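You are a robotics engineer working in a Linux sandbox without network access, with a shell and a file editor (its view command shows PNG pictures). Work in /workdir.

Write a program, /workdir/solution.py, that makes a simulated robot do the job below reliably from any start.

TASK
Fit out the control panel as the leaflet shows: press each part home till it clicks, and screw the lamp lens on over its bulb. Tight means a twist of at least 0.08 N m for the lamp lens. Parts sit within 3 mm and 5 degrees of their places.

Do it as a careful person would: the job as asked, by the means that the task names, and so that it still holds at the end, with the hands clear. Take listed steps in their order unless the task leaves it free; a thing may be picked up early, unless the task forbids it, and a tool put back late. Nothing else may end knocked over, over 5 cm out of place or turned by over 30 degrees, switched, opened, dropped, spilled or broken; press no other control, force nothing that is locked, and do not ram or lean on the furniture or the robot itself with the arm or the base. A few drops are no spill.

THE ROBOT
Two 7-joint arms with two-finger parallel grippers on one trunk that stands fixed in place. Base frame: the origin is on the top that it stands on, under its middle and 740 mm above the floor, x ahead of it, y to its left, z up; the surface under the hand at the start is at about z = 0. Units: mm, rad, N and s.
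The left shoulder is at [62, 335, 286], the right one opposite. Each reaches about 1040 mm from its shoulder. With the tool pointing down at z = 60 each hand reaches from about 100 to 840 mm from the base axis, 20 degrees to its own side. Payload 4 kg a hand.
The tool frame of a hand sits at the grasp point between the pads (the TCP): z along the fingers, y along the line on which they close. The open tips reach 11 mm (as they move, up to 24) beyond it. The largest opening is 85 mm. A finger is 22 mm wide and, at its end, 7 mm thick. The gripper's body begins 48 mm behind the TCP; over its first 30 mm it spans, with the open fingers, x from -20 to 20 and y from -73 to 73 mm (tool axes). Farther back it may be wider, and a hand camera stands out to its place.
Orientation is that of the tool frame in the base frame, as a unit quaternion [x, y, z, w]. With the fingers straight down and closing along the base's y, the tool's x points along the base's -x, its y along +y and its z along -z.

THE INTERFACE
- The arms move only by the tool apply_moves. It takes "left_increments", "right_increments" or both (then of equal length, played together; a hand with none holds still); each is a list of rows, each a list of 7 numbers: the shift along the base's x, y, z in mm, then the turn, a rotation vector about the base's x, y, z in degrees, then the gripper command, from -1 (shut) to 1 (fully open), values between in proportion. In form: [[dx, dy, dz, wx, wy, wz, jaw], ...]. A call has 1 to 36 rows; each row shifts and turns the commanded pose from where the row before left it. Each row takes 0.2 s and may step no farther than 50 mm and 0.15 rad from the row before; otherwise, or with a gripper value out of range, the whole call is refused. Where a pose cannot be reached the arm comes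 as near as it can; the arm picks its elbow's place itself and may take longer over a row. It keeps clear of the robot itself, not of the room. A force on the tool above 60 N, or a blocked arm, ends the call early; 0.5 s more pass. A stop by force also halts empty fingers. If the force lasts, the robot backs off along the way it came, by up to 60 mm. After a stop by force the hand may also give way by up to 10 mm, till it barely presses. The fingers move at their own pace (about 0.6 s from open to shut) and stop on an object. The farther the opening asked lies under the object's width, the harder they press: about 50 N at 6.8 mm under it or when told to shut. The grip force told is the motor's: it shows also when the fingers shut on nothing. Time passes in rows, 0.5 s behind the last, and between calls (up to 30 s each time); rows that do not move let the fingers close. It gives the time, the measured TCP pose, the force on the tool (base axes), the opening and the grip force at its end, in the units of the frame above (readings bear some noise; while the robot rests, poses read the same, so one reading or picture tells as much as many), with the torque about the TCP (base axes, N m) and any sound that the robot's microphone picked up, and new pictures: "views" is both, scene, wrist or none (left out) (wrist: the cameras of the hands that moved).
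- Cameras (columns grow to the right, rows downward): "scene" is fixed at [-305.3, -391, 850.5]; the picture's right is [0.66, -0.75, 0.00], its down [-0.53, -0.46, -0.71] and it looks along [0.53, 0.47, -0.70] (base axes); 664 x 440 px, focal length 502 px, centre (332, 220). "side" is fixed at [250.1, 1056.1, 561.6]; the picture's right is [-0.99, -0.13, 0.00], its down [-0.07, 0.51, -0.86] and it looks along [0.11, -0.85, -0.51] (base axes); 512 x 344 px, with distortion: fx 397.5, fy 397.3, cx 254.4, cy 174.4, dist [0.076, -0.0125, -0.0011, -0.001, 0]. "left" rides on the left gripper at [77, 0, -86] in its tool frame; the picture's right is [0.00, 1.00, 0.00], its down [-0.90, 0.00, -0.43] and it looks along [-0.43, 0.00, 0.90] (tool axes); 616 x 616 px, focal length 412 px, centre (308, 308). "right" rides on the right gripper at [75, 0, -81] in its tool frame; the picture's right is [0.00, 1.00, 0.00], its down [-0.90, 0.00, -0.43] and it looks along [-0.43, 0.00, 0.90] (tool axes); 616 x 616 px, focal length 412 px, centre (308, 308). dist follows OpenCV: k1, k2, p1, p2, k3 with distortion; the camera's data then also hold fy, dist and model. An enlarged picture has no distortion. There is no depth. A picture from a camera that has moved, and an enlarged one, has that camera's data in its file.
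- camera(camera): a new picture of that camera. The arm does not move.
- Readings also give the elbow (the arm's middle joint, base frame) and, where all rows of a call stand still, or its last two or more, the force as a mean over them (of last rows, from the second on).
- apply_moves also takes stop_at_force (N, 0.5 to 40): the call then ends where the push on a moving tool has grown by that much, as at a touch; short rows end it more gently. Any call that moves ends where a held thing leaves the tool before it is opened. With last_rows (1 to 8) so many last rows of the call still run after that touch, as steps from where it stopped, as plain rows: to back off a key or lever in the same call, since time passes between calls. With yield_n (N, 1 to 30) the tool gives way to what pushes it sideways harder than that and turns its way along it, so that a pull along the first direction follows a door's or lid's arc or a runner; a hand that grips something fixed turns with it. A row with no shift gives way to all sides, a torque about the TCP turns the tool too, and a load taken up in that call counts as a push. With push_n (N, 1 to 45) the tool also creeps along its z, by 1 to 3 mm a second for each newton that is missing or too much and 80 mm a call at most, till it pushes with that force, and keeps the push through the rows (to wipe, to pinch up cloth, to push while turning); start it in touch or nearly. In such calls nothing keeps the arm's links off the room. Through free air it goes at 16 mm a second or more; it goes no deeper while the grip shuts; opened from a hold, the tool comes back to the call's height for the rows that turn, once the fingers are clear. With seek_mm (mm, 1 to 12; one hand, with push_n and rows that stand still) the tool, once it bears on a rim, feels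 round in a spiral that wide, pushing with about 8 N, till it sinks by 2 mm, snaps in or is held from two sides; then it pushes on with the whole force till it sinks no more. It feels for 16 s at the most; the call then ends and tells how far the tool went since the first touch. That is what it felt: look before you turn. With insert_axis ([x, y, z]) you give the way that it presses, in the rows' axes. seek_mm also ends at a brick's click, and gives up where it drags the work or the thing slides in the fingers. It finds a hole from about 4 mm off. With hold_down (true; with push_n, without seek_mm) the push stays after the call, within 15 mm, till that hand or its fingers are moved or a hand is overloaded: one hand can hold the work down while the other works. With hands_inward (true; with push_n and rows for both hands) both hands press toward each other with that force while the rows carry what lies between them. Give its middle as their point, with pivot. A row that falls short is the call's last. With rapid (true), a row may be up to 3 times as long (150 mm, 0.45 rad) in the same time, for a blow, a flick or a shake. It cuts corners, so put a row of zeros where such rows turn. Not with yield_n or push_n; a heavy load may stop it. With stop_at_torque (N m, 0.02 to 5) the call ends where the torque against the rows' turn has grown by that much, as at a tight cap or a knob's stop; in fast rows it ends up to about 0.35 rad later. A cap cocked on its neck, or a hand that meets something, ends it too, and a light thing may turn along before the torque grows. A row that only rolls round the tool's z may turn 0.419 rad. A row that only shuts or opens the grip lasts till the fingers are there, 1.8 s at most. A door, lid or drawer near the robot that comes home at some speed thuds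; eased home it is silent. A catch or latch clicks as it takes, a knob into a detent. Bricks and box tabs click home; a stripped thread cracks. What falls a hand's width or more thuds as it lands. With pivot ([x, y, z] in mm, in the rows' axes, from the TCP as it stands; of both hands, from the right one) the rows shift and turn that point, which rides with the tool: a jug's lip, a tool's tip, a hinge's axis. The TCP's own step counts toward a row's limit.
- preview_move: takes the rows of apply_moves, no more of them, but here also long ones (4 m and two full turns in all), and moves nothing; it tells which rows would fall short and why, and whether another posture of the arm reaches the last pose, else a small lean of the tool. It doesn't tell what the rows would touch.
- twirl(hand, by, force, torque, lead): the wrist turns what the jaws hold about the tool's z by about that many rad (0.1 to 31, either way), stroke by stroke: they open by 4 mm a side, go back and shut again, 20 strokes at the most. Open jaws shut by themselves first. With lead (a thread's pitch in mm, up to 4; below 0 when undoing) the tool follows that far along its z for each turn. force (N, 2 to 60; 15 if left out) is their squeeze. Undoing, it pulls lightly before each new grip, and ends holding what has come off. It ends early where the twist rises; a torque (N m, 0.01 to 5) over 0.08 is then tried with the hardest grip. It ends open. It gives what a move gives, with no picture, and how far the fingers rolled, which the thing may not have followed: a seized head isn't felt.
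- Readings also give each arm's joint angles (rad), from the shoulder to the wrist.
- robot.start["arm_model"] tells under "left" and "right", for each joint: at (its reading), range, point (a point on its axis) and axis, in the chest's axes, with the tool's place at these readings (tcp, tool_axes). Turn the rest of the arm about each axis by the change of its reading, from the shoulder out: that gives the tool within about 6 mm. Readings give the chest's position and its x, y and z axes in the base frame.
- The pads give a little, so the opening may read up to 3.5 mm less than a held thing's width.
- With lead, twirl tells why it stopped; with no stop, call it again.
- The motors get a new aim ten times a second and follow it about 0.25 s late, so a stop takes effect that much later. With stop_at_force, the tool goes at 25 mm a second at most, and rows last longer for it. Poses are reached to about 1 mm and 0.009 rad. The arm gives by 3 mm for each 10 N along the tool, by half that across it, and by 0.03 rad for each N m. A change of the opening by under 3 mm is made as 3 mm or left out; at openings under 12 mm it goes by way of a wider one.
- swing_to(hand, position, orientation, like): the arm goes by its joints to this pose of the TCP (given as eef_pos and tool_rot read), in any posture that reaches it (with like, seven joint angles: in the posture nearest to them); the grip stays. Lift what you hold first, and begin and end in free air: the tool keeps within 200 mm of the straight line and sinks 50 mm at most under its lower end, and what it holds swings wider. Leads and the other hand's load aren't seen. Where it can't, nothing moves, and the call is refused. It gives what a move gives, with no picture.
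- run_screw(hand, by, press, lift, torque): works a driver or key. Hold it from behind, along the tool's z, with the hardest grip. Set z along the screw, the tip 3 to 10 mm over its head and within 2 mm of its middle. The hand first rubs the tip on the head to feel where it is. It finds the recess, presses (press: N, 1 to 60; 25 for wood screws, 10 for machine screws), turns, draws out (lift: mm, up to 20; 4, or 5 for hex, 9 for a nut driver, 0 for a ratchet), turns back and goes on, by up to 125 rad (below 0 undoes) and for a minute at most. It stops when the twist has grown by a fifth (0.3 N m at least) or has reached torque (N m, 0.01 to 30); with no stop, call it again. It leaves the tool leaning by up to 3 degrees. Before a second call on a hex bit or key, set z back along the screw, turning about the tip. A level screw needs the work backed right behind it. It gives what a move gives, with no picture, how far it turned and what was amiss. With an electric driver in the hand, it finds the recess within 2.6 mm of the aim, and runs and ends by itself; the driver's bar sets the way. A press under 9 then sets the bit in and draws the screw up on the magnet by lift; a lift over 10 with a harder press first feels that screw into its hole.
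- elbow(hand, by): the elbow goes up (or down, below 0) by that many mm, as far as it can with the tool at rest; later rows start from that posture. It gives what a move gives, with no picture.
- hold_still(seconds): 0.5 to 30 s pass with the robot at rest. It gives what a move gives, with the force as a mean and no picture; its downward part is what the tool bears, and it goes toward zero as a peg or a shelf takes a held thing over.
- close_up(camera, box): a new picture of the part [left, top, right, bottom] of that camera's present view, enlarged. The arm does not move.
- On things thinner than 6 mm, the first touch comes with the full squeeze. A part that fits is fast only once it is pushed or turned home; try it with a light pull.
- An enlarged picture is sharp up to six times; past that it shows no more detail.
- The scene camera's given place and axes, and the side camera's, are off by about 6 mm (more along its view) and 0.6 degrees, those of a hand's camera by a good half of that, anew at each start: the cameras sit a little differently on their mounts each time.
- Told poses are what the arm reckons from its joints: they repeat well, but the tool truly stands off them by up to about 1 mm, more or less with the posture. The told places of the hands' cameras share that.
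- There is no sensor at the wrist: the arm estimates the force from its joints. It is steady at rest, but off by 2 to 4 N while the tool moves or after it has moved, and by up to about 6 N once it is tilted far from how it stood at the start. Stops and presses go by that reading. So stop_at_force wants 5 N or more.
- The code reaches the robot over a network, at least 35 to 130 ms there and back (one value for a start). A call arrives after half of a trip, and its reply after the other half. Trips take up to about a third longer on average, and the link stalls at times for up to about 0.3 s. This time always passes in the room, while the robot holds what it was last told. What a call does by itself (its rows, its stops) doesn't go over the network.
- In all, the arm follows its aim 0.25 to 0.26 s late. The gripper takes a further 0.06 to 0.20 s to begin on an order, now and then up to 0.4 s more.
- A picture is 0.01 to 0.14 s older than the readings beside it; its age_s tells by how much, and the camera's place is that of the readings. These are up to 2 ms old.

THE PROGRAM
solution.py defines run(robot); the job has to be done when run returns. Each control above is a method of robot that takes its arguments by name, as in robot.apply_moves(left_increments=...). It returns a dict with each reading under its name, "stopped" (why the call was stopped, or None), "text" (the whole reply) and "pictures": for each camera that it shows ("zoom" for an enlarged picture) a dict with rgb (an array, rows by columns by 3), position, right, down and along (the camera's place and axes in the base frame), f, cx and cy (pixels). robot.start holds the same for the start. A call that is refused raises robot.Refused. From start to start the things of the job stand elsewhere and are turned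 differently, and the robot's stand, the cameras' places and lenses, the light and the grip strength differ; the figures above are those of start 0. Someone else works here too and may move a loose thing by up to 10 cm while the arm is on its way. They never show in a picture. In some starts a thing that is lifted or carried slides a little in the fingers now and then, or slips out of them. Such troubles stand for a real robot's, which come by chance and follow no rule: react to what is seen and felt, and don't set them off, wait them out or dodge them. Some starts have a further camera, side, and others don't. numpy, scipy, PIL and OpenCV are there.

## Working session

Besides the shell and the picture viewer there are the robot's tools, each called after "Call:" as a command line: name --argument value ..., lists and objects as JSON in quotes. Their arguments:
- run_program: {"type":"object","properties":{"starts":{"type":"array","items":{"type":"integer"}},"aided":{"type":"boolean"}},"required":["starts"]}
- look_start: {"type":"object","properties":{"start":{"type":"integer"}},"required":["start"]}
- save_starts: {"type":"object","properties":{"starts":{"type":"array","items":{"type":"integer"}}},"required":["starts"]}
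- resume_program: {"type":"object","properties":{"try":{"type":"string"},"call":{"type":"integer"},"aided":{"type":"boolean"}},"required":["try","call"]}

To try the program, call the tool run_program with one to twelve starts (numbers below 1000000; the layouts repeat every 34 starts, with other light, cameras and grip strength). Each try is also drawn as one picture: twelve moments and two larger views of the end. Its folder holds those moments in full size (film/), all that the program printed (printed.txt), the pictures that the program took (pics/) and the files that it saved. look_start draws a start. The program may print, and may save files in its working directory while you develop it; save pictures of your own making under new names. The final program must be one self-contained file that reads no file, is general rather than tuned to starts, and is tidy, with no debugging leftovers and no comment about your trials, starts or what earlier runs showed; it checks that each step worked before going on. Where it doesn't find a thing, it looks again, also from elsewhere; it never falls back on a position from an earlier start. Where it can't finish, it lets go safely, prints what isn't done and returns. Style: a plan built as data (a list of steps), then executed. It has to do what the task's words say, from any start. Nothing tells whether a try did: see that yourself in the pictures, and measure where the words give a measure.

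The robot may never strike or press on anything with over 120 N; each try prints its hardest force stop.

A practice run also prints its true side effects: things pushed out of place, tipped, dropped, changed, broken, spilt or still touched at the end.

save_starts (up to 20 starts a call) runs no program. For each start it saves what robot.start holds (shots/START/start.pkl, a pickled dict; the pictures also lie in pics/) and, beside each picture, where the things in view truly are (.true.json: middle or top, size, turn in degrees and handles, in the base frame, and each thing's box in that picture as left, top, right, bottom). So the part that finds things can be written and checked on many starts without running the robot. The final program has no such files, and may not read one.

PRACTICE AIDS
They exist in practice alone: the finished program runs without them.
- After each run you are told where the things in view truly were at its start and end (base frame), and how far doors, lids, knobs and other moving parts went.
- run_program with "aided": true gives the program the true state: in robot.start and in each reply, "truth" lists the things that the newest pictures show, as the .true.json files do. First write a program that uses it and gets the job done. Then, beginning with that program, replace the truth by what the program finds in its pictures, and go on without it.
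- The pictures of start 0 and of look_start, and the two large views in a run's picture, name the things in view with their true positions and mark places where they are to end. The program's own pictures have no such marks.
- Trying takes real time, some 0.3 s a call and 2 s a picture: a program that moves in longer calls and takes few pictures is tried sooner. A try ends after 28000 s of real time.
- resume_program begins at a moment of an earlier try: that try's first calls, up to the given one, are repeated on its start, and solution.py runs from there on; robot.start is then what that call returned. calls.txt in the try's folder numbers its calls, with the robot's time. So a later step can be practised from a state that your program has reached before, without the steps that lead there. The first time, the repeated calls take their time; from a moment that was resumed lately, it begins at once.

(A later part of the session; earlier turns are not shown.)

Call:
run_program --starts '[7039,7012,7014,7016,7019,7021,7022,7023,7025,7029,7032,7038]'

```text
start 7039: the program ran to its end; ended at 1414 s after 717 calls; force stops 0; side effects: none; picture: runs/054_start7039/film.png
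truly, at the start (base frame, mm): porcelain fuse middle [253.0, 339.0, 12.0], turned 40.0 degrees; porcelain fuse middle [107.0, -102.0, 12.0], turned -28.0 degrees; porcelain fuse middle [21.0, 128.0, 12.0], turned 167.0 degrees; link plug middle [133.0, 142.0, 7.0], turned 90.0 degrees; link plug middle [491.0, 201.0, 7.0], turned -111.0 degrees; blue relay middle [408.0, -521.0, 11.0], turned 70.0 degrees; blue relay middle [170.0, -157.0, 11.0], turned 84.0 degrees; blue relay middle [152.0, -492.0, 11.0], turned -12.0 degrees; brake timer middle [421.0, -358.0, 22.0], turned 73.0 degrees; pilot bulb middle [322.0, -255.0, 15.0], turned 117.0 degrees; lamp lens middle [424.0, 167.0, 15.0], turned 41.0 degrees; green button head middle [456.0, -446.0, 8.0], turned 64.0 degrees; black button head middle [298.0, -315.0, 8.0], turned 143.0 degrees; red button head middle [285.0, -579.0, 12.0], turned -40.0 degrees; relay holder middle [330.0, -430.0, 9.0], turned -90.0 degrees; leaflet middle [574.0, -179.0, 133.0], turned -90.0 degrees
truly, at the end (base frame, mm): porcelain fuse middle [388.0, -47.0, 35.0], turned 90.0 degrees; porcelain fuse middle [388.0, 5.0, 35.0], turned 90.0 degrees; porcelain fuse middle [388.0, -99.0, 35.0], turned 90.0 degrees; link plug middle [388.0, -238.0, 30.0], turned 90.0 degrees; link plug middle [388.0, -168.0, 30.0], turned 90.0 degrees; blue relay middle [310.0, -107.0, 40.0], turned -90.0 degrees; blue relay middle [310.0, 5.0, 40.0], turned 90.0 degrees; blue relay middle [310.0, -51.0, 40.0], turned -90.0 degrees; brake timer middle [310.0, -204.0, 47.0], turned -90.0 degrees; pilot bulb middle [244.0, 2.0, 42.0], turned 101.0 degrees; lamp lens middle [244.0, 2.0, 46.0], turned 92.0 degrees; green button head middle [244.0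, -78.0, 38.0], turned 155.0 degrees; black button head middle [244.0, -158.0, 38.0], turned 156.0 degrees; red button head middle [244.0, -238.0, 42.0], turned -10.0 degrees; leaflet middle [574.0, -179.0, 133.0], turned -90.0 degrees; fuse holder middle [285.0, 190.0, 9.0], turned -90.0 degrees
The panel is fitted out.

start 7012: the program ran to its end; ended at 1236 s after 619 calls; force stops 0; side effects: none; picture: runs/054_start7012/film.png
truly, at the start (base frame, mm): porcelain fuse middle [393.0, 370.0, 17.0], turned 120.0 degrees; porcelain fuse middle [125.0, 453.0, 12.0], turned 18.0 degrees; porcelain fuse middle [232.0, 474.0, 12.0], turned -2.0 degrees; link plug middle [180.0, 378.0, 7.0], turned 151.0 degrees; link plug middle [262.0, 376.0, 7.0], turned 119.0 degrees; blue relay middle [488.0, 127.0, 11.0], turned -17.0 degrees; blue relay middle [224.0, -65.0, 11.0], turned -63.0 degrees; blue relay middle [466.0, -74.0, 11.0], turned 139.0 degrees; brake timer middle [63.0, -151.0, 22.0], turned -154.0 degrees; pilot bulb middle [175.0, 1.0, 7.0], turned -171.0 degrees; lamp lens middle [293.0, 634.0, 15.0], turned -83.0 degrees; green button head middle [114.0, -249.0, 8.0], turned -54.0 degrees; black button head middle [132.0, -69.0, 8.0], turned 174.0 degrees; red button head middle [549.0, -163.0, 12.0], turned 31.0 degrees; leaflet middle [614.0, 128.0, 133.0], turned -89.0 degrees; relay holder middle [330.0, -130.0, 9.0], turned -90.0 degrees
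truly, at the end (base frame, mm): porcelain fuse middle [388.0, 253.0, 35.0], turned 90.0 degrees; porcelain fuse middle [388.0, 201.0, 35.0], turned 90.0 degrees; porcelain fuse middle [388.0, 305.0, 35.0], turned 90.0 degrees; link plug middle [388.0, 62.0, 30.0], turned 90.0 degrees; link plug middle [388.0, 132.0, 30.0], turned 90.0 degrees; blue relay middle [310.0, 249.0, 40.0], turned -90.0 degrees; blue relay middle [310.0, 305.0, 40.0], turned -90.0 degrees; blue relay middle [310.0, 193.0, 40.0], turned 90.0 degrees; brake timer middle [310.0, 96.0, 47.0], turned -90.0 degrees; pilot bulb middle [244.0, 302.0, 42.0], turned -121.0 degrees; lamp lens middle [244.0, 302.0, 46.0], turned 105.0 degrees; green button head middle [244.0, 222.0, 38.0], turned -84.0 degrees; black button head middle [244.0, 142.0, 38.0], turned -128.0 degrees; red button head middle [244.0, 62.0, 42.0], turned 91.0 degrees; leaflet middle [614.0, 128.0, 133.0], turned -89.0 degrees; leaflet middle [569.0, -750.0, 133.0], turned -90.0 degrees
press in fuse 2 of 3: the fuse isn't where it was
The panel is fitted out.

start 7014: the program ran to its end; ended at 1260 s after 645 calls; force stops 0; side effects: none; picture: runs/054_start7014/film.png
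truly, at the start (base frame, mm): porcelain fuse middle [310.0, 280.0, 12.0], turned -102.0 degrees; porcelain fuse middle [302.0, 536.0, 12.0], turned 170.0 degrees; porcelain fuse middle [390.0, 476.0, 12.0], turned -5.0 degrees; link plug middle [444.0, 248.0, 7.0], turned 155.0 degrees; link plug middle [457.0, 324.0, 7.0], turned 91.0 degrees; blue relay middle [406.0, -233.0, 32.0], turned 7.0 degrees; blue relay middle [461.0, -325.0, 11.0], turned 80.0 degrees; blue relay middle [252.0, -368.0, 11.0], turned -118.0 degrees; brake timer middle [53.0, -148.0, 22.0], turned -10.0 degrees; pilot bulb middle [265.0, -143.0, 7.0], turned 89.0 degrees; lamp lens middle [172.0, 293.0, 15.0], turned 17.0 degrees; green button head middle [118.0, 129.0, 8.0], turned 82.0 degrees; black button head middle [344.0, -122.0, 8.0], turned -78.0 degrees; red button head middle [178.0, -235.0, 12.0], turned 126.0 degrees; leaflet middle [573.0, -37.0, 133.0], turned -91.0 degrees; relay holder middle [379.0, -267.0, 9.0], turned -90.0 degrees
truly, at the end (base frame, mm): porcelain fuse middle [388.0, 153.0, 35.0], turned -90.0 degrees; porcelain fuse middle [388.0, 205.0, 35.0], turned 90.0 degrees; porcelain fuse middle [388.0, 101.0, 35.0], turned -90.0 degrees; link plug middle [388.0, -38.0, 30.0], turned 90.0 degrees; link plug middle [388.0, 32.0, 30.0], turned 90.0 degrees; blue relay middle [310.0, 149.0, 40.0], turned 90.0 degrees; blue relay middle [310.0, 93.0, 40.0], turned 90.0 degrees; blue relay middle [310.0, 205.0, 40.0], turned 90.0 degrees; brake timer middle [310.0, -4.0, 47.0], turned -90.0 degrees; pilot bulb middle [244.0, 202.0, 42.0], turned -122.0 degrees; lamp lens middle [244.0, 202.0, 46.0], turned 100.0 degrees; green button head middle [244.0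, 122.0, 38.0], turned 52.0 degrees; black button head middle [244.0, 42.0, 38.0], turned -48.0 degrees; red button head middle [244.0, -38.0, 42.0], turned -174.0 degrees; leaflet middle [573.0, -37.0, 133.0], turned -91.0 degrees; fuse holder middle [285.0, 390.0, 9.0], turned -90.0 degrees
The panel is fitted out.

start 7016: the program ran to its end; ended at 1464 s after 711 calls; force stops 0; side effects: none; picture: runs/054_start7016/film.png
truly, at the start (base frame, mm): porcelain fuse middle [373.0, 405.0, 12.0], turned 143.0 degrees; porcelain fuse middle [383.0, 173.0, 14.0], turned 103.0 degrees; porcelain fuse middle [162.0, 44.0, 12.0], turned -131.0 degrees; link plug middle [180.0, 219.0, 7.0], turned -96.0 degrees; link plug middle [484.0, 258.0, 7.0], turned -131.0 degrees; blue relay middle [320.0, -53.0, 19.0], turned -46.0 degrees; blue relay middle [388.0, -464.0, 11.0], turned 170.0 degrees; blue relay middle [287.0, -470.0, 11.0], turned -132.0 degrees; brake timer middle [434.0, -69.0, 37.0], turned -29.0 degrees; pilot bulb middle [49.0, -249.0, 7.0], turned 129.0 degrees; lamp lens middle [143.0, 294.0, 15.0], turned -60.0 degrees; green button head middle [119.0, -167.0, 8.0], turned 118.0 degrees; black button head middle [116.0, -231.0, 8.0], turned 75.0 degrees; red button head middle [362.0, -210.0, 12.0], turned 13.0 degrees; leaflet middle [621.0, -6.0, 133.0], turned -91.0 degrees; relay holder middle [330.0, -330.0, 9.0], turned -90.0 degrees
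truly, at the end (base frame, mm): porcelain fuse middle [389.0, 1.0, 35.0], turned 90.0 degrees; porcelain fuse middle [388.0, 105.0, 35.0], turned 90.0 degrees; porcelain fuse middle [388.0, 53.0, 35.0], turned -90.0 degrees; link plug middle [388.0, -138.0, 31.0], turned 90.0 degrees; link plug middle [388.0, -68.0, 30.0], turned -90.0 degrees; blue relay middle [310.0, -7.0, 40.0], turned -90.0 degrees; blue relay middle [310.0, 105.0, 40.0], turned -90.0 degrees; blue relay middle [310.0, 49.0, 40.0], turned -90.0 degrees; brake timer middle [310.0, -104.0, 47.0], turned -90.0 degrees; pilot bulb middle [244.0, 102.0, 42.0], turned 94.0 degrees; lamp lens middle [244.0, 102.0, 46.0], turned 170.0 degrees; green button head middle [244.0, 22.0, 38.0], turned 147.0 degrees; black button head middle [244.0, -58.0, 38.0], turned 75.0 degrees; red button head middle [244.0, -138.0, 42.0], turned 12.0 degrees; leaflet middle [621.0, -6.0, 133.0], turned -91.0 degrees; fuse holder middle [285.0, 290.0, 9.0], turned -90.0 degrees
press in link plug 1 of 2: the right hand closed to 0 mm, not on the link plug as planned
press in fuse 3 of 3: the left hand met something on its way to the fuse
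press in the bulb: the left hand finds no way to [  23. -218.   92.]
press in the bulb: the left hand finds no way to [   1. -191.   92.]
The panel is fitted out.

start 7019: the program ran to its end; ended at 1183 s after 591 calls; force stops 0; side effects: none; picture: runs/054_start7019/film.png
truly, at the start (base frame, mm): porcelain fuse middle [180.0, 284.0, 12.0], turned -34.0 degrees; porcelain fuse middle [156.0, 206.0, 12.0], turned -78.0 degrees; porcelain fuse middle [309.0, 270.0, 12.0], turned 56.0 degrees; link plug middle [322.0, 523.0, 7.0], turned 82.0 degrees; link plug middle [167.0, 493.0, 7.0], turned 103.0 degrees; blue relay middle [175.0, 23.0, 11.0], turned 144.0 degrees; blue relay middle [158.0, -140.0, 11.0], turned 78.0 degrees; blue relay middle [207.0, -361.0, 11.0], turned 160.0 degrees; brake timer middle [545.0, -304.0, 22.0], turned -143.0 degrees; pilot bulb middle [431.0, -241.0, 7.0], turned 96.0 degrees; lamp lens middle [512.0, 232.0, 15.0], turned -98.0 degrees; green button head middle [222.0, -268.0, 8.0], turned 47.0 degrees; black button head middle [63.0, -251.0, 8.0], turned 158.0 degrees; red button head middle [212.0, -204.0, 12.0], turned -8.0 degrees; leaflet middle [599.0, -25.0, 133.0], turned -85.0 degrees; relay holder middle [330.0, -230.0, 9.0], turned -90.0 degrees
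truly, at the end (base frame, mm): porcelain fuse middle [388.0, 153.0, 35.0], turned -90.0 degrees; porcelain fuse middle [388.0, 101.0, 35.0], turned -90.0 degrees; porcelain fuse middle [388.0, 205.0, 35.0], turned -90.0 degrees; link plug middle [388.0, -38.0, 30.0], turned 90.0 degrees; link plug middle [388.0, 32.0, 30.0], turned 90.0 degrees; blue relay middle [310.0, 205.0, 40.0], turned -90.0 degrees; blue relay middle [310.0, 149.0, 40.0], turned -90.0 degrees; blue relay middle [310.0, 93.0, 40.0], turned 90.0 degrees; brake timer middle [310.0, -4.0, 47.0], turned -90.0 degrees; pilot bulb middle [244.0, 202.0, 42.0], turned -178.0 degrees; lamp lens middle [244.0, 202.0, 46.0], turned 89.0 degrees; green button head middle [244.0, 122.0, 38.0], turned 78.0 degrees; black button head middle [244.0, 42.0, 38.0], turned 128.0 degrees; red button head middle [244.0, -38.0, 42.0], turned -8.0 degrees; leaflet middle [599.0, -25.0, 133.0], turned -85.0 degrees; fuse holder middle [285.0, 390.0, 9.0], turned -90.0 degrees
The panel is fitted out.

start 7021: the program ran to its end; ended at 1188 s after 611 calls; force stops 0; side effects: none; picture: runs/054_start7021/film.png
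truly, at the start (base frame, mm): porcelain fuse middle [309.0, 172.0, 12.0], turned 145.0 degrees; porcelain fuse middle [132.0, 59.0, 12.0], turned -167.0 degrees; porcelain fuse middle [419.0, 369.0, 12.0], turned 22.0 degrees; link plug middle [182.0, 434.0, 7.0], turned 2.0 degrees; link plug middle [455.0, 62.0, 7.0], turned -103.0 degrees; blue relay middle [217.0, -282.0, 11.0], turned 33.0 degrees; blue relay middle [158.0, -108.0, 11.0], turned 116.0 degrees; blue relay middle [150.0, -391.0, 11.0], turned -35.0 degrees; brake timer middle [467.0, -453.0, 22.0], turned 100.0 degrees; pilot bulb middle [309.0, -214.0, 7.0], turned -13.0 degrees; lamp lens middle [383.0, 241.0, 15.0], turned -72.0 degrees; green button head middle [82.0, -100.0, 8.0], turned 6.0 degrees; black button head middle [437.0, -336.0, 8.0], turned 96.0 degrees; red button head middle [43.0, -177.0, 12.0], turned 120.0 degrees; leaflet middle [593.0, -95.0, 133.0], turned -93.0 degrees; relay holder middle [330.0, -330.0, 9.0], turned -90.0 degrees
truly, at the end (base frame, mm): porcelain fuse middle [388.0, 53.0, 35.0], turned 90.0 degrees; porcelain fuse middle [388.0, 105.0, 35.0], turned -90.0 degrees; porcelain fuse middle [388.0, 1.0, 35.0], turned 90.0 degrees; link plug middle [388.0, -138.0, 30.0], turned 90.0 degrees; link plug middle [388.0, -68.0, 31.0], turned 90.0 degrees; blue relay middle [310.0, -7.0, 40.0], turned -90.0 degrees; blue relay middle [310.0, 49.0, 40.0], turned -90.0 degrees; brake timer middle [310.0, -104.0, 47.0], turned -90.0 degrees; lamp lens middle [244.0, 102.0, 46.0], turned -180.0 degrees; green button head middle [244.0, 22.0, 38.0], turned 68.0 degrees; black button head middle [244.0, -58.0, 38.0], turned -174.0 degrees; red button head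 middle [244.0, -138.0, 42.0], turned 180.0 degrees; leaflet middle [593.0, -95.0, 133.0], turned -93.0 degrees; relay holder middle [330.0, -330.0, 9.0], turned -90.0 degrees
The panel is fitted out.

start 7022: the program ran to its end; ended at 1433 s after 716 calls; force stops 0; side effects: none; picture: runs/054_start7022/film.png
truly, at the start (base frame, mm): porcelain fuse middle [187.0, 706.0, 12.0], turned -61.0 degrees; porcelain fuse middle [200.0, 423.0, 14.0], turned 14.0 degrees; porcelain fuse middle [320.0, 705.0, 12.0], turned -133.0 degrees; link plug middle [333.0, 571.0, 7.0], turned -95.0 degrees; link plug middle [393.0, 451.0, 7.0], turned -43.0 degrees; blue relay middle [98.0, -23.0, 11.0], turned 52.0 degrees; blue relay middle [363.0, -48.0, 11.0], turned -99.0 degrees; blue relay middle [114.0, 55.0, 11.0], turned 119.0 degrees; brake timer middle [-9.0, -175.0, 22.0], turned 68.0 degrees; pilot bulb middle [316.0, 4.0, 7.0], turned -92.0 degrees; lamp lens middle [-41.0, 384.0, 15.0], turned 107.0 degrees; green button head middle [297.0, -228.0, 8.0], turned -68.0 degrees; black button head middle [139.0, -146.0, 8.0], turned 16.0 degrees; red button head middle [260.0, 43.0, 12.0], turned 0.0 degrees; relay holder middle [264.0, -79.0, 9.0], turned -95.0 degrees; leaflet middle [555.0, 277.0, 133.0], turned -95.0 degrees
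truly, at the end (base frame, mm): porcelain fuse middle [338.0, 251.0, 35.0], turned -90.0 degrees; porcelain fuse middle [338.0, 303.0, 35.0], turned -90.0 degrees; porcelain fuse middle [338.0, 355.0, 35.0], turned 90.0 degrees; link plug middle [338.0, 112.0, 30.0], turned -90.0 degrees; link plug middle [338.0, 182.0, 30.0], turned -90.0 degrees; blue relay middle [260.0, 299.0, 40.0], turned 90.0 degrees; blue relay middle [261.0, 243.0, 40.0], turned 90.0 degrees; blue relay middle [260.0, 355.0, 40.0], turned -90.0 degrees; brake timer middle [260.0, 146.0, 47.0], turned -90.0 degrees; lamp lens middle [194.0, 352.0, 46.0], turned -113.0 degrees; green button head middle [194.0, 272.0, 38.0], turned -72.0 degrees; black button head middle [194.0, 192.0, 38.0], turned 106.0 degrees; red button head middle [194.0, 112.0, 42.0], turned 0.0 degrees; leaflet middle [519.0, -700.0, 133.0], turned -90.0 degrees; leaflet middle [555.0, 277.0, 133.0], turned -95.0 degrees; cork gasket middle [265.0, -790.0, 16.0], turned -90.0 degrees
press in link plug 1 of 2: the link plug has left the left hand
press in link plug 1 of 2: the left hand closed to 0 mm, not on the link plug as planned
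press in the timer: the left hand finds no way to [  -9. -180.  106.]
The panel is fitted out.

start 7023: the program ran to its end; ended at 1275 s after 678 calls; force stops 0; side effects: none; picture: runs/054_start7023/film.png
truly, at the start (base frame, mm): porcelain fuse middle [29.0, 212.0, 12.0], turned -114.0 degrees; porcelain fuse middle [501.0, 340.0, 12.0], turned -58.0 degrees; porcelain fuse middle [159.0, 114.0, 12.0], turned -18.0 degrees; link plug middle [392.0, 208.0, 15.0], turned 147.0 degrees; link plug middle [319.0, 216.0, 7.0], turned -109.0 degrees; blue relay middle [471.0, -219.0, 11.0], turned -126.0 degrees; blue relay middle [370.0, -169.0, 11.0], turned -122.0 degrees; blue relay middle [298.0, -96.0, 19.0], turned -180.0 degrees; brake timer middle [129.0, -18.0, 22.0], turned 80.0 degrees; pilot bulb middle [247.0, -433.0, 7.0], turned -175.0 degrees; lamp lens middle [425.0, 293.0, 15.0], turned -160.0 degrees; green button head middle [283.0, -166.0, 8.0], turned 79.0 degrees; black button head middle [151.0, -225.0, 8.0], turned 46.0 degrees; red button head middle [167.0, -388.0, 12.0], turned 21.0 degrees; leaflet middle [583.0, 63.0, 133.0], turned -92.0 degrees; relay holder middle [330.0, -280.0, 9.0], turned -90.0 degrees
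truly, at the end (base frame, mm): porcelain fuse middle [388.0, 155.0, 35.0], turned 90.0 degrees; porcelain fuse middle [388.0, 103.0, 35.0], turned 90.0 degrees; porcelain fuse middle [388.0, 51.0, 35.0], turned 90.0 degrees; link plug middle [388.0, -88.0, 30.0], turned -90.0 degrees; link plug middle [388.0, -18.0, 30.0], turned -90.0 degrees; blue relay middle [310.0, 155.0, 40.0], turned -90.0 degrees; blue relay middle [310.0, 43.0, 40.0], turned -90.0 degrees; blue relay middle [310.0, 99.0, 40.0], turned -90.0 degrees; brake timer middle [310.0, -54.0, 47.0], turned -90.0 degrees; lamp lens middle [244.0, 152.0, 46.0], turned 0.0 degrees; green button head middle [244.0, 72.0, 38.0], turned 110.0 degrees; black button head middle [244.0, -8.0, 38.0], turned 46.0 degrees; red button head middle [244.0, -88.0, 42.0], turned -9.0 degrees; leaflet middle [583.0, 63.0, 133.0], turned -92.0 degrees; relay holder middle [330.0, -280.0, 9.0], turned -90.0 degrees; fuse holder middle [285.0, 340.0, 9.0], turned -90.0 degrees
The panel is fitted out.

start 7025: the program ran to its end; ended at 1183 s after 625 calls; force stops 0; side effects: none; picture: runs/054_start7025/film.png
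truly, at the start (base frame, mm): porcelain fuse middle [601.0, 339.0, 12.0], turned 91.0 degrees; porcelain fuse middle [428.0, 381.0, 12.0], turned -6.0 degrees; porcelain fuse middle [138.0, 148.0, 12.0], turned 32.0 degrees; link plug middle [175.0, 381.0, 7.0], turned 93.0 degrees; link plug middle [190.0, 516.0, 7.0], turned -85.0 degrees; blue relay middle [163.0, -249.0, 11.0], turned 40.0 degrees; blue relay middle [389.0, -118.0, 13.0], turned -123.0 degrees; blue relay middle [451.0, -17.0, 11.0], turned 89.0 degrees; brake timer middle [456.0, -206.0, 22.0], turned 174.0 degrees; pilot bulb middle [398.0, -361.0, 7.0], turned -179.0 degrees; lamp lens middle [128.0, 244.0, 15.0], turned 125.0 degrees; green button head middle [443.0, -288.0, 8.0], turned 23.0 degrees; black button head middle [317.0, -103.0, 8.0], turned 175.0 degrees; red button head middle [142.0, -180.0, 12.0], turned -107.0 degrees; leaflet middle [601.0, 50.0, 133.0], turned -84.0 degrees; relay holder middle [330.0, -230.0, 9.0], turned -90.0 degrees
truly, at the end (base frame, mm): porcelain fuse middle [388.0, 101.0, 35.0], turned 90.0 degrees; porcelain fuse middle [388.0, 205.0, 35.0], turned 90.0 degrees; porcelain fuse middle [388.0, 153.0, 35.0], turned 90.0 degrees; link plug middle [388.0, -38.0, 30.0], turned 90.0 degrees; link plug middle [388.0, 32.0, 30.0], turned 90.0 degrees; blue relay middle [310.0, 149.0, 40.0], turned -90.0 degrees; blue relay middle [310.0, 205.0, 40.0], turned -90.0 degrees; blue relay middle [310.0, 93.0, 40.0], turned 90.0 degrees; brake timer middle [310.0, -4.0, 47.0], turned -90.0 degrees; pilot bulb middle [244.0, 202.0, 42.0], turned -107.0 degrees; lamp lens middle [244.0, 202.0, 46.0], turned 97.0 degrees; green button head middle [244.0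, 122.0, 38.0], turned 81.0 degrees; black button head middle [244.0, 42.0, 38.0], turned -156.0 degrees; red button head middle [244.0, -38.0, 42.0], turned -106.0 degrees; leaflet middle [601.0, 50.0, 133.0], turned -84.0 degrees; relay holder middle [330.0, -230.0, 9.0], turned -90.0 degrees
press in the green button: the green button has left the right hand
The panel is fitted out.

start 7029: the program ran to its end; ended at 1326 s after 718 calls; force stops 0; side effects: none; picture: runs/054_start7029/film.png
truly, at the start (base frame, mm): porcelain fuse middle [426.0, 439.0, 12.0], turned 80.0 degrees; porcelain fuse middle [449.0, 267.0, 12.0], turned -14.0 degrees; porcelain fuse middle [297.0, 454.0, 12.0], turned -77.0 degrees; link plug middle [109.0, 171.0, 7.0], turned -154.0 degrees; link plug middle [175.0, -51.0, 7.0], turned 76.0 degrees; blue relay middle [451.0, -403.0, 11.0], turned -149.0 degrees; blue relay middle [286.0, -54.0, 18.0], turned 180.0 degrees; blue relay middle [372.0, -202.0, 17.0], turned -59.0 degrees; brake timer middle [145.0, -445.0, 22.0], turned -51.0 degrees; pilot bulb middle [444.0, -302.0, 7.0], turned -101.0 degrees; lamp lens middle [98.0, 127.0, 15.0], turned -117.0 degrees; green button head middle [289.0, -214.0, 8.0], turned -64.0 degrees; black button head middle [142.0, -214.0, 8.0], turned -164.0 degrees; red button head middle [312.0, -461.0, 12.0], turned -78.0 degrees; leaflet middle [620.0, -18.0, 133.0], turned -88.0 degrees; fuse holder middle [199.0, 266.0, 9.0], turned -93.0 degrees
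truly, at the end (base frame, mm): porcelain fuse middle [388.0, 1.0, 35.0], turned 90.0 degrees; porcelain fuse middle [388.0, 53.0, 35.0], turned 90.0 degrees; porcelain fuse middle [388.0, 105.0, 35.0], turned 90.0 degrees; link plug middle [388.0, -68.0, 30.0], turned 90.0 degrees; link plug middle [388.0, -138.0, 30.0], turned 90.0 degrees; blue relay middle [310.0, 49.0, 40.0], turned -90.0 degrees; blue relay middle [310.0, -7.0, 40.0], turned 90.0 degrees; blue relay middle [310.0, 105.0, 40.0], turned -90.0 degrees; lamp lens middle [244.0, 102.0, 46.0], turned -86.0 degrees; green button head middle [244.0, 22.0, 38.0], turned -33.0 degrees; black button head middle [244.0, -58.0, 38.0], turned -164.0 degrees; red button head middle [244.0, -138.0, 42.0], turned -18.0 degrees; leaflet middle [620.0, -18.0, 133.0], turned -88.0 degrees; relay holder middle [330.0, -330.0, 9.0], turned -90.0 degrees; fuse holder middle [199.0, 266.0, 9.0], turned -93.0 degrees
press in link plug 1 of 2: the left hand closed to 0 mm, not on the relay as planned
press in link plug 1 of 2: the right hand closed to 0 mm, not on the relay as planned
The panel is fitted out.

start 7032: the program ran to its end; ended at 1230 s after 637 calls; force stops 0; side effects: none; picture: runs/054_start7032/film.png
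truly, at the start (base frame, mm): porcelain fuse middle [158.0, 373.0, 12.0], turned 128.0 degrees; porcelain fuse middle [422.0, 294.0, 12.0], turned -157.0 degrees; porcelain fuse middle [256.0, 516.0, 12.0], turned -55.0 degrees; link plug middle [383.0, 467.0, 7.0], turned 28.0 degrees; link plug middle [388.0, 377.0, 7.0], turned 67.0 degrees; blue relay middle [453.0, 88.0, 18.0], turned 0.0 degrees; blue relay middle [282.0, -369.0, 11.0], turned 151.0 degrees; blue relay middle [387.0, -108.0, 17.0], turned -106.0 degrees; brake timer middle [34.0, -214.0, 22.0], turned 145.0 degrees; pilot bulb middle [132.0, -288.0, 7.0], turned -48.0 degrees; lamp lens middle [152.0, 305.0, 15.0], turned 7.0 degrees; green button head middle [342.0, -117.0, 8.0], turned -125.0 degrees; black button head middle [458.0, -144.0, 8.0], turned 163.0 degrees; red button head middle [201.0, -138.0, 12.0], turned 151.0 degrees; leaflet middle [597.0, 145.0, 133.0], turned -85.0 degrees; relay holder middle [330.0, -230.0, 9.0], turned -90.0 degrees
truly, at the end (base frame, mm): porcelain fuse middle [388.0, 101.0, 35.0], turned 90.0 degrees; porcelain fuse middle [388.0, 205.0, 35.0], turned 90.0 degrees; porcelain fuse middle [388.0, 153.0, 35.0], turned -90.0 degrees; link plug middle [388.0, -38.0, 30.0], turned 90.0 degrees; link plug middle [388.0, 32.0, 30.0], turned 90.0 degrees; blue relay middle [310.0, 149.0, 40.0], turned 90.0 degrees; blue relay middle [310.0, 93.0, 40.0], turned -90.0 degrees; blue relay middle [310.0, 205.0, 40.0], turned -90.0 degrees; brake timer middle [310.0, -4.0, 47.0], turned -90.0 degrees; lamp lens middle [244.0, 202.0, 46.0], turned -16.0 degrees; green button head middle [244.0, 122.0, 38.0], turned -95.0 degrees; black button head middle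 [244.0, 42.0, 38.0], turned -137.0 degrees; red button head middle [244.0, -38.0, 42.0], turned 151.0 degrees; leaflet middle [597.0, 145.0, 133.0], turned -85.0 degrees; fuse holder middle [285.0, 390.0, 9.0], turned -90.0 degrees; relay holder middle [330.0, -230.0, 9.0], turned -90.0 degrees
press in the timer: the right hand finds no way to [ -71. -154.   92.]
press in the timer: the left hand finds no way to [ -71. -154.   92.]
The panel is fitted out.

start 7038: the program ran to its end; ended at 1239 s after 615 calls; force stops 0; side effects: none; picture: runs/054_start7038/film.png
truly, at the start (base frame, mm): porcelain fuse middle [412.0, 554.0, 12.0], turned 123.0 degrees; porcelain fuse middle [343.0, 365.0, 12.0], turned -103.0 degrees; porcelain fuse middle [103.0, 153.0, 12.0], turned -21.0 degrees; link plug middle [453.0, 594.0, 7.0], turned 174.0 degrees; link plug middle [216.0, 383.0, 7.0], turned -153.0 degrees; blue relay middle [169.0, 120.0, 11.0], turned -109.0 degrees; blue relay middle [163.0, -100.0, 11.0], turned 33.0 degrees; blue relay middle [140.0, 7.0, 11.0], turned -144.0 degrees; brake timer middle [461.0, 53.0, 29.0], turned -4.0 degrees; pilot bulb middle [317.0, -8.0, 7.0], turned -18.0 degrees; lamp lens middle [494.0, 404.0, 15.0], turned -157.0 degrees; green button head middle [209.0, -39.0, 8.0], turned 46.0 degrees; black button head middle [111.0, -223.0, 8.0], turned -9.0 degrees; red button head middle [301.0, -313.0, 12.0], turned -109.0 degrees; fuse holder middle [285.0, 490.0, 9.0], turned -90.0 degrees; leaflet middle [581.0, 143.0, 133.0], turned -90.0 degrees
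truly, at the end (base frame, mm): porcelain fuse middle [388.0, 253.0, 35.0], turned -90.0 degrees; porcelain fuse middle [388.0, 305.0, 35.0], turned -90.0 degrees; porcelain fuse middle [388.0, 201.0, 35.0], turned -90.0 degrees; link plug middle [388.0, 132.0, 30.0], turned 90.0 degrees; link plug middle [388.0, 62.0, 30.0], turned 90.0 degrees; blue relay middle [310.0, 249.0, 40.0], turned -90.0 degrees; blue relay middle [310.0, 193.0, 40.0], turned -90.0 degrees; blue relay middle [310.0, 305.0, 40.0], turned -90.0 degrees; brake timer middle [310.0, 96.0, 47.0], turned -90.0 degrees; lamp lens middle [244.0, 302.0, 46.0], turned 153.0 degrees; green button head middle [244.0, 222.0, 38.0], turned 47.0 degrees; black button head middle [244.0, 142.0, 38.0], turned -9.0 degrees; red button head middle [244.0, 62.0, 42.0], turned -78.0 degrees; leaflet middle [582.0, 143.0, 133.0], turned -90.0 degrees; leaflet middle [569.0, -750.0, 133.0], turned -90.0 degrees; cork gasket middle [315.0, -840.0, 16.0], turned -90.0 degrees
The panel is fitted out.
```

View /workdir/pics/check054.png

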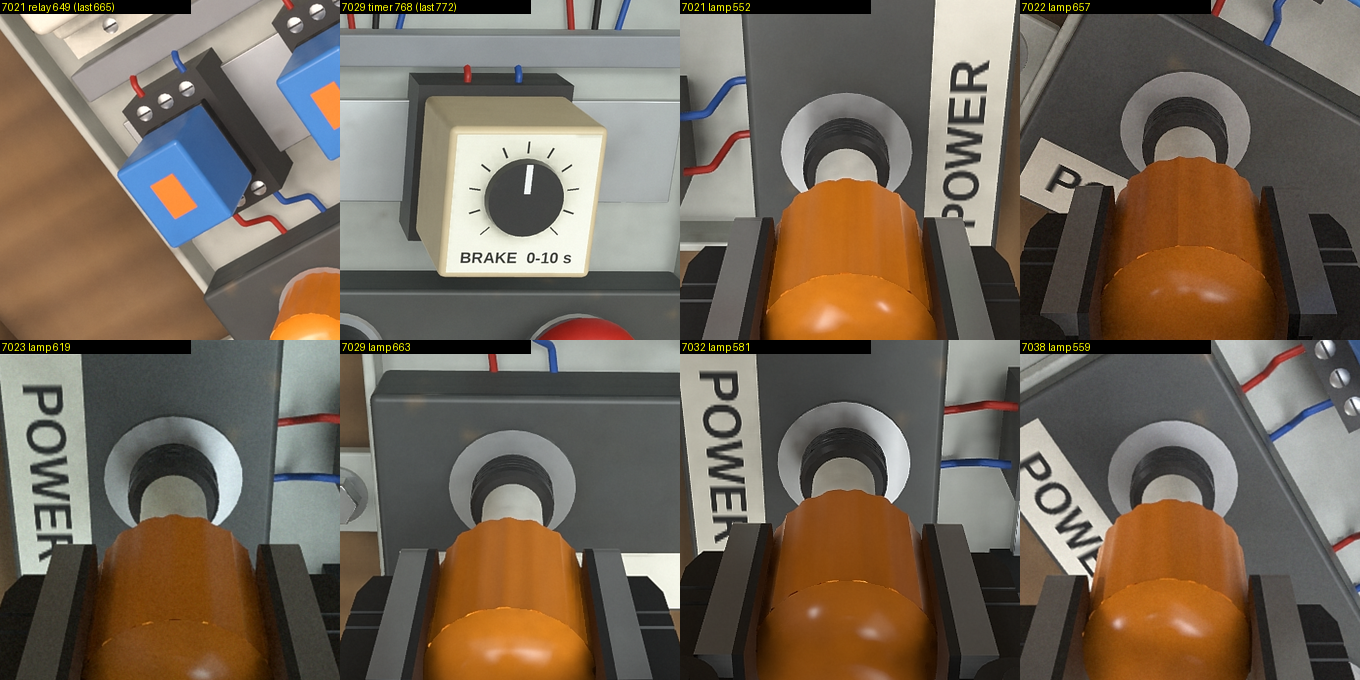

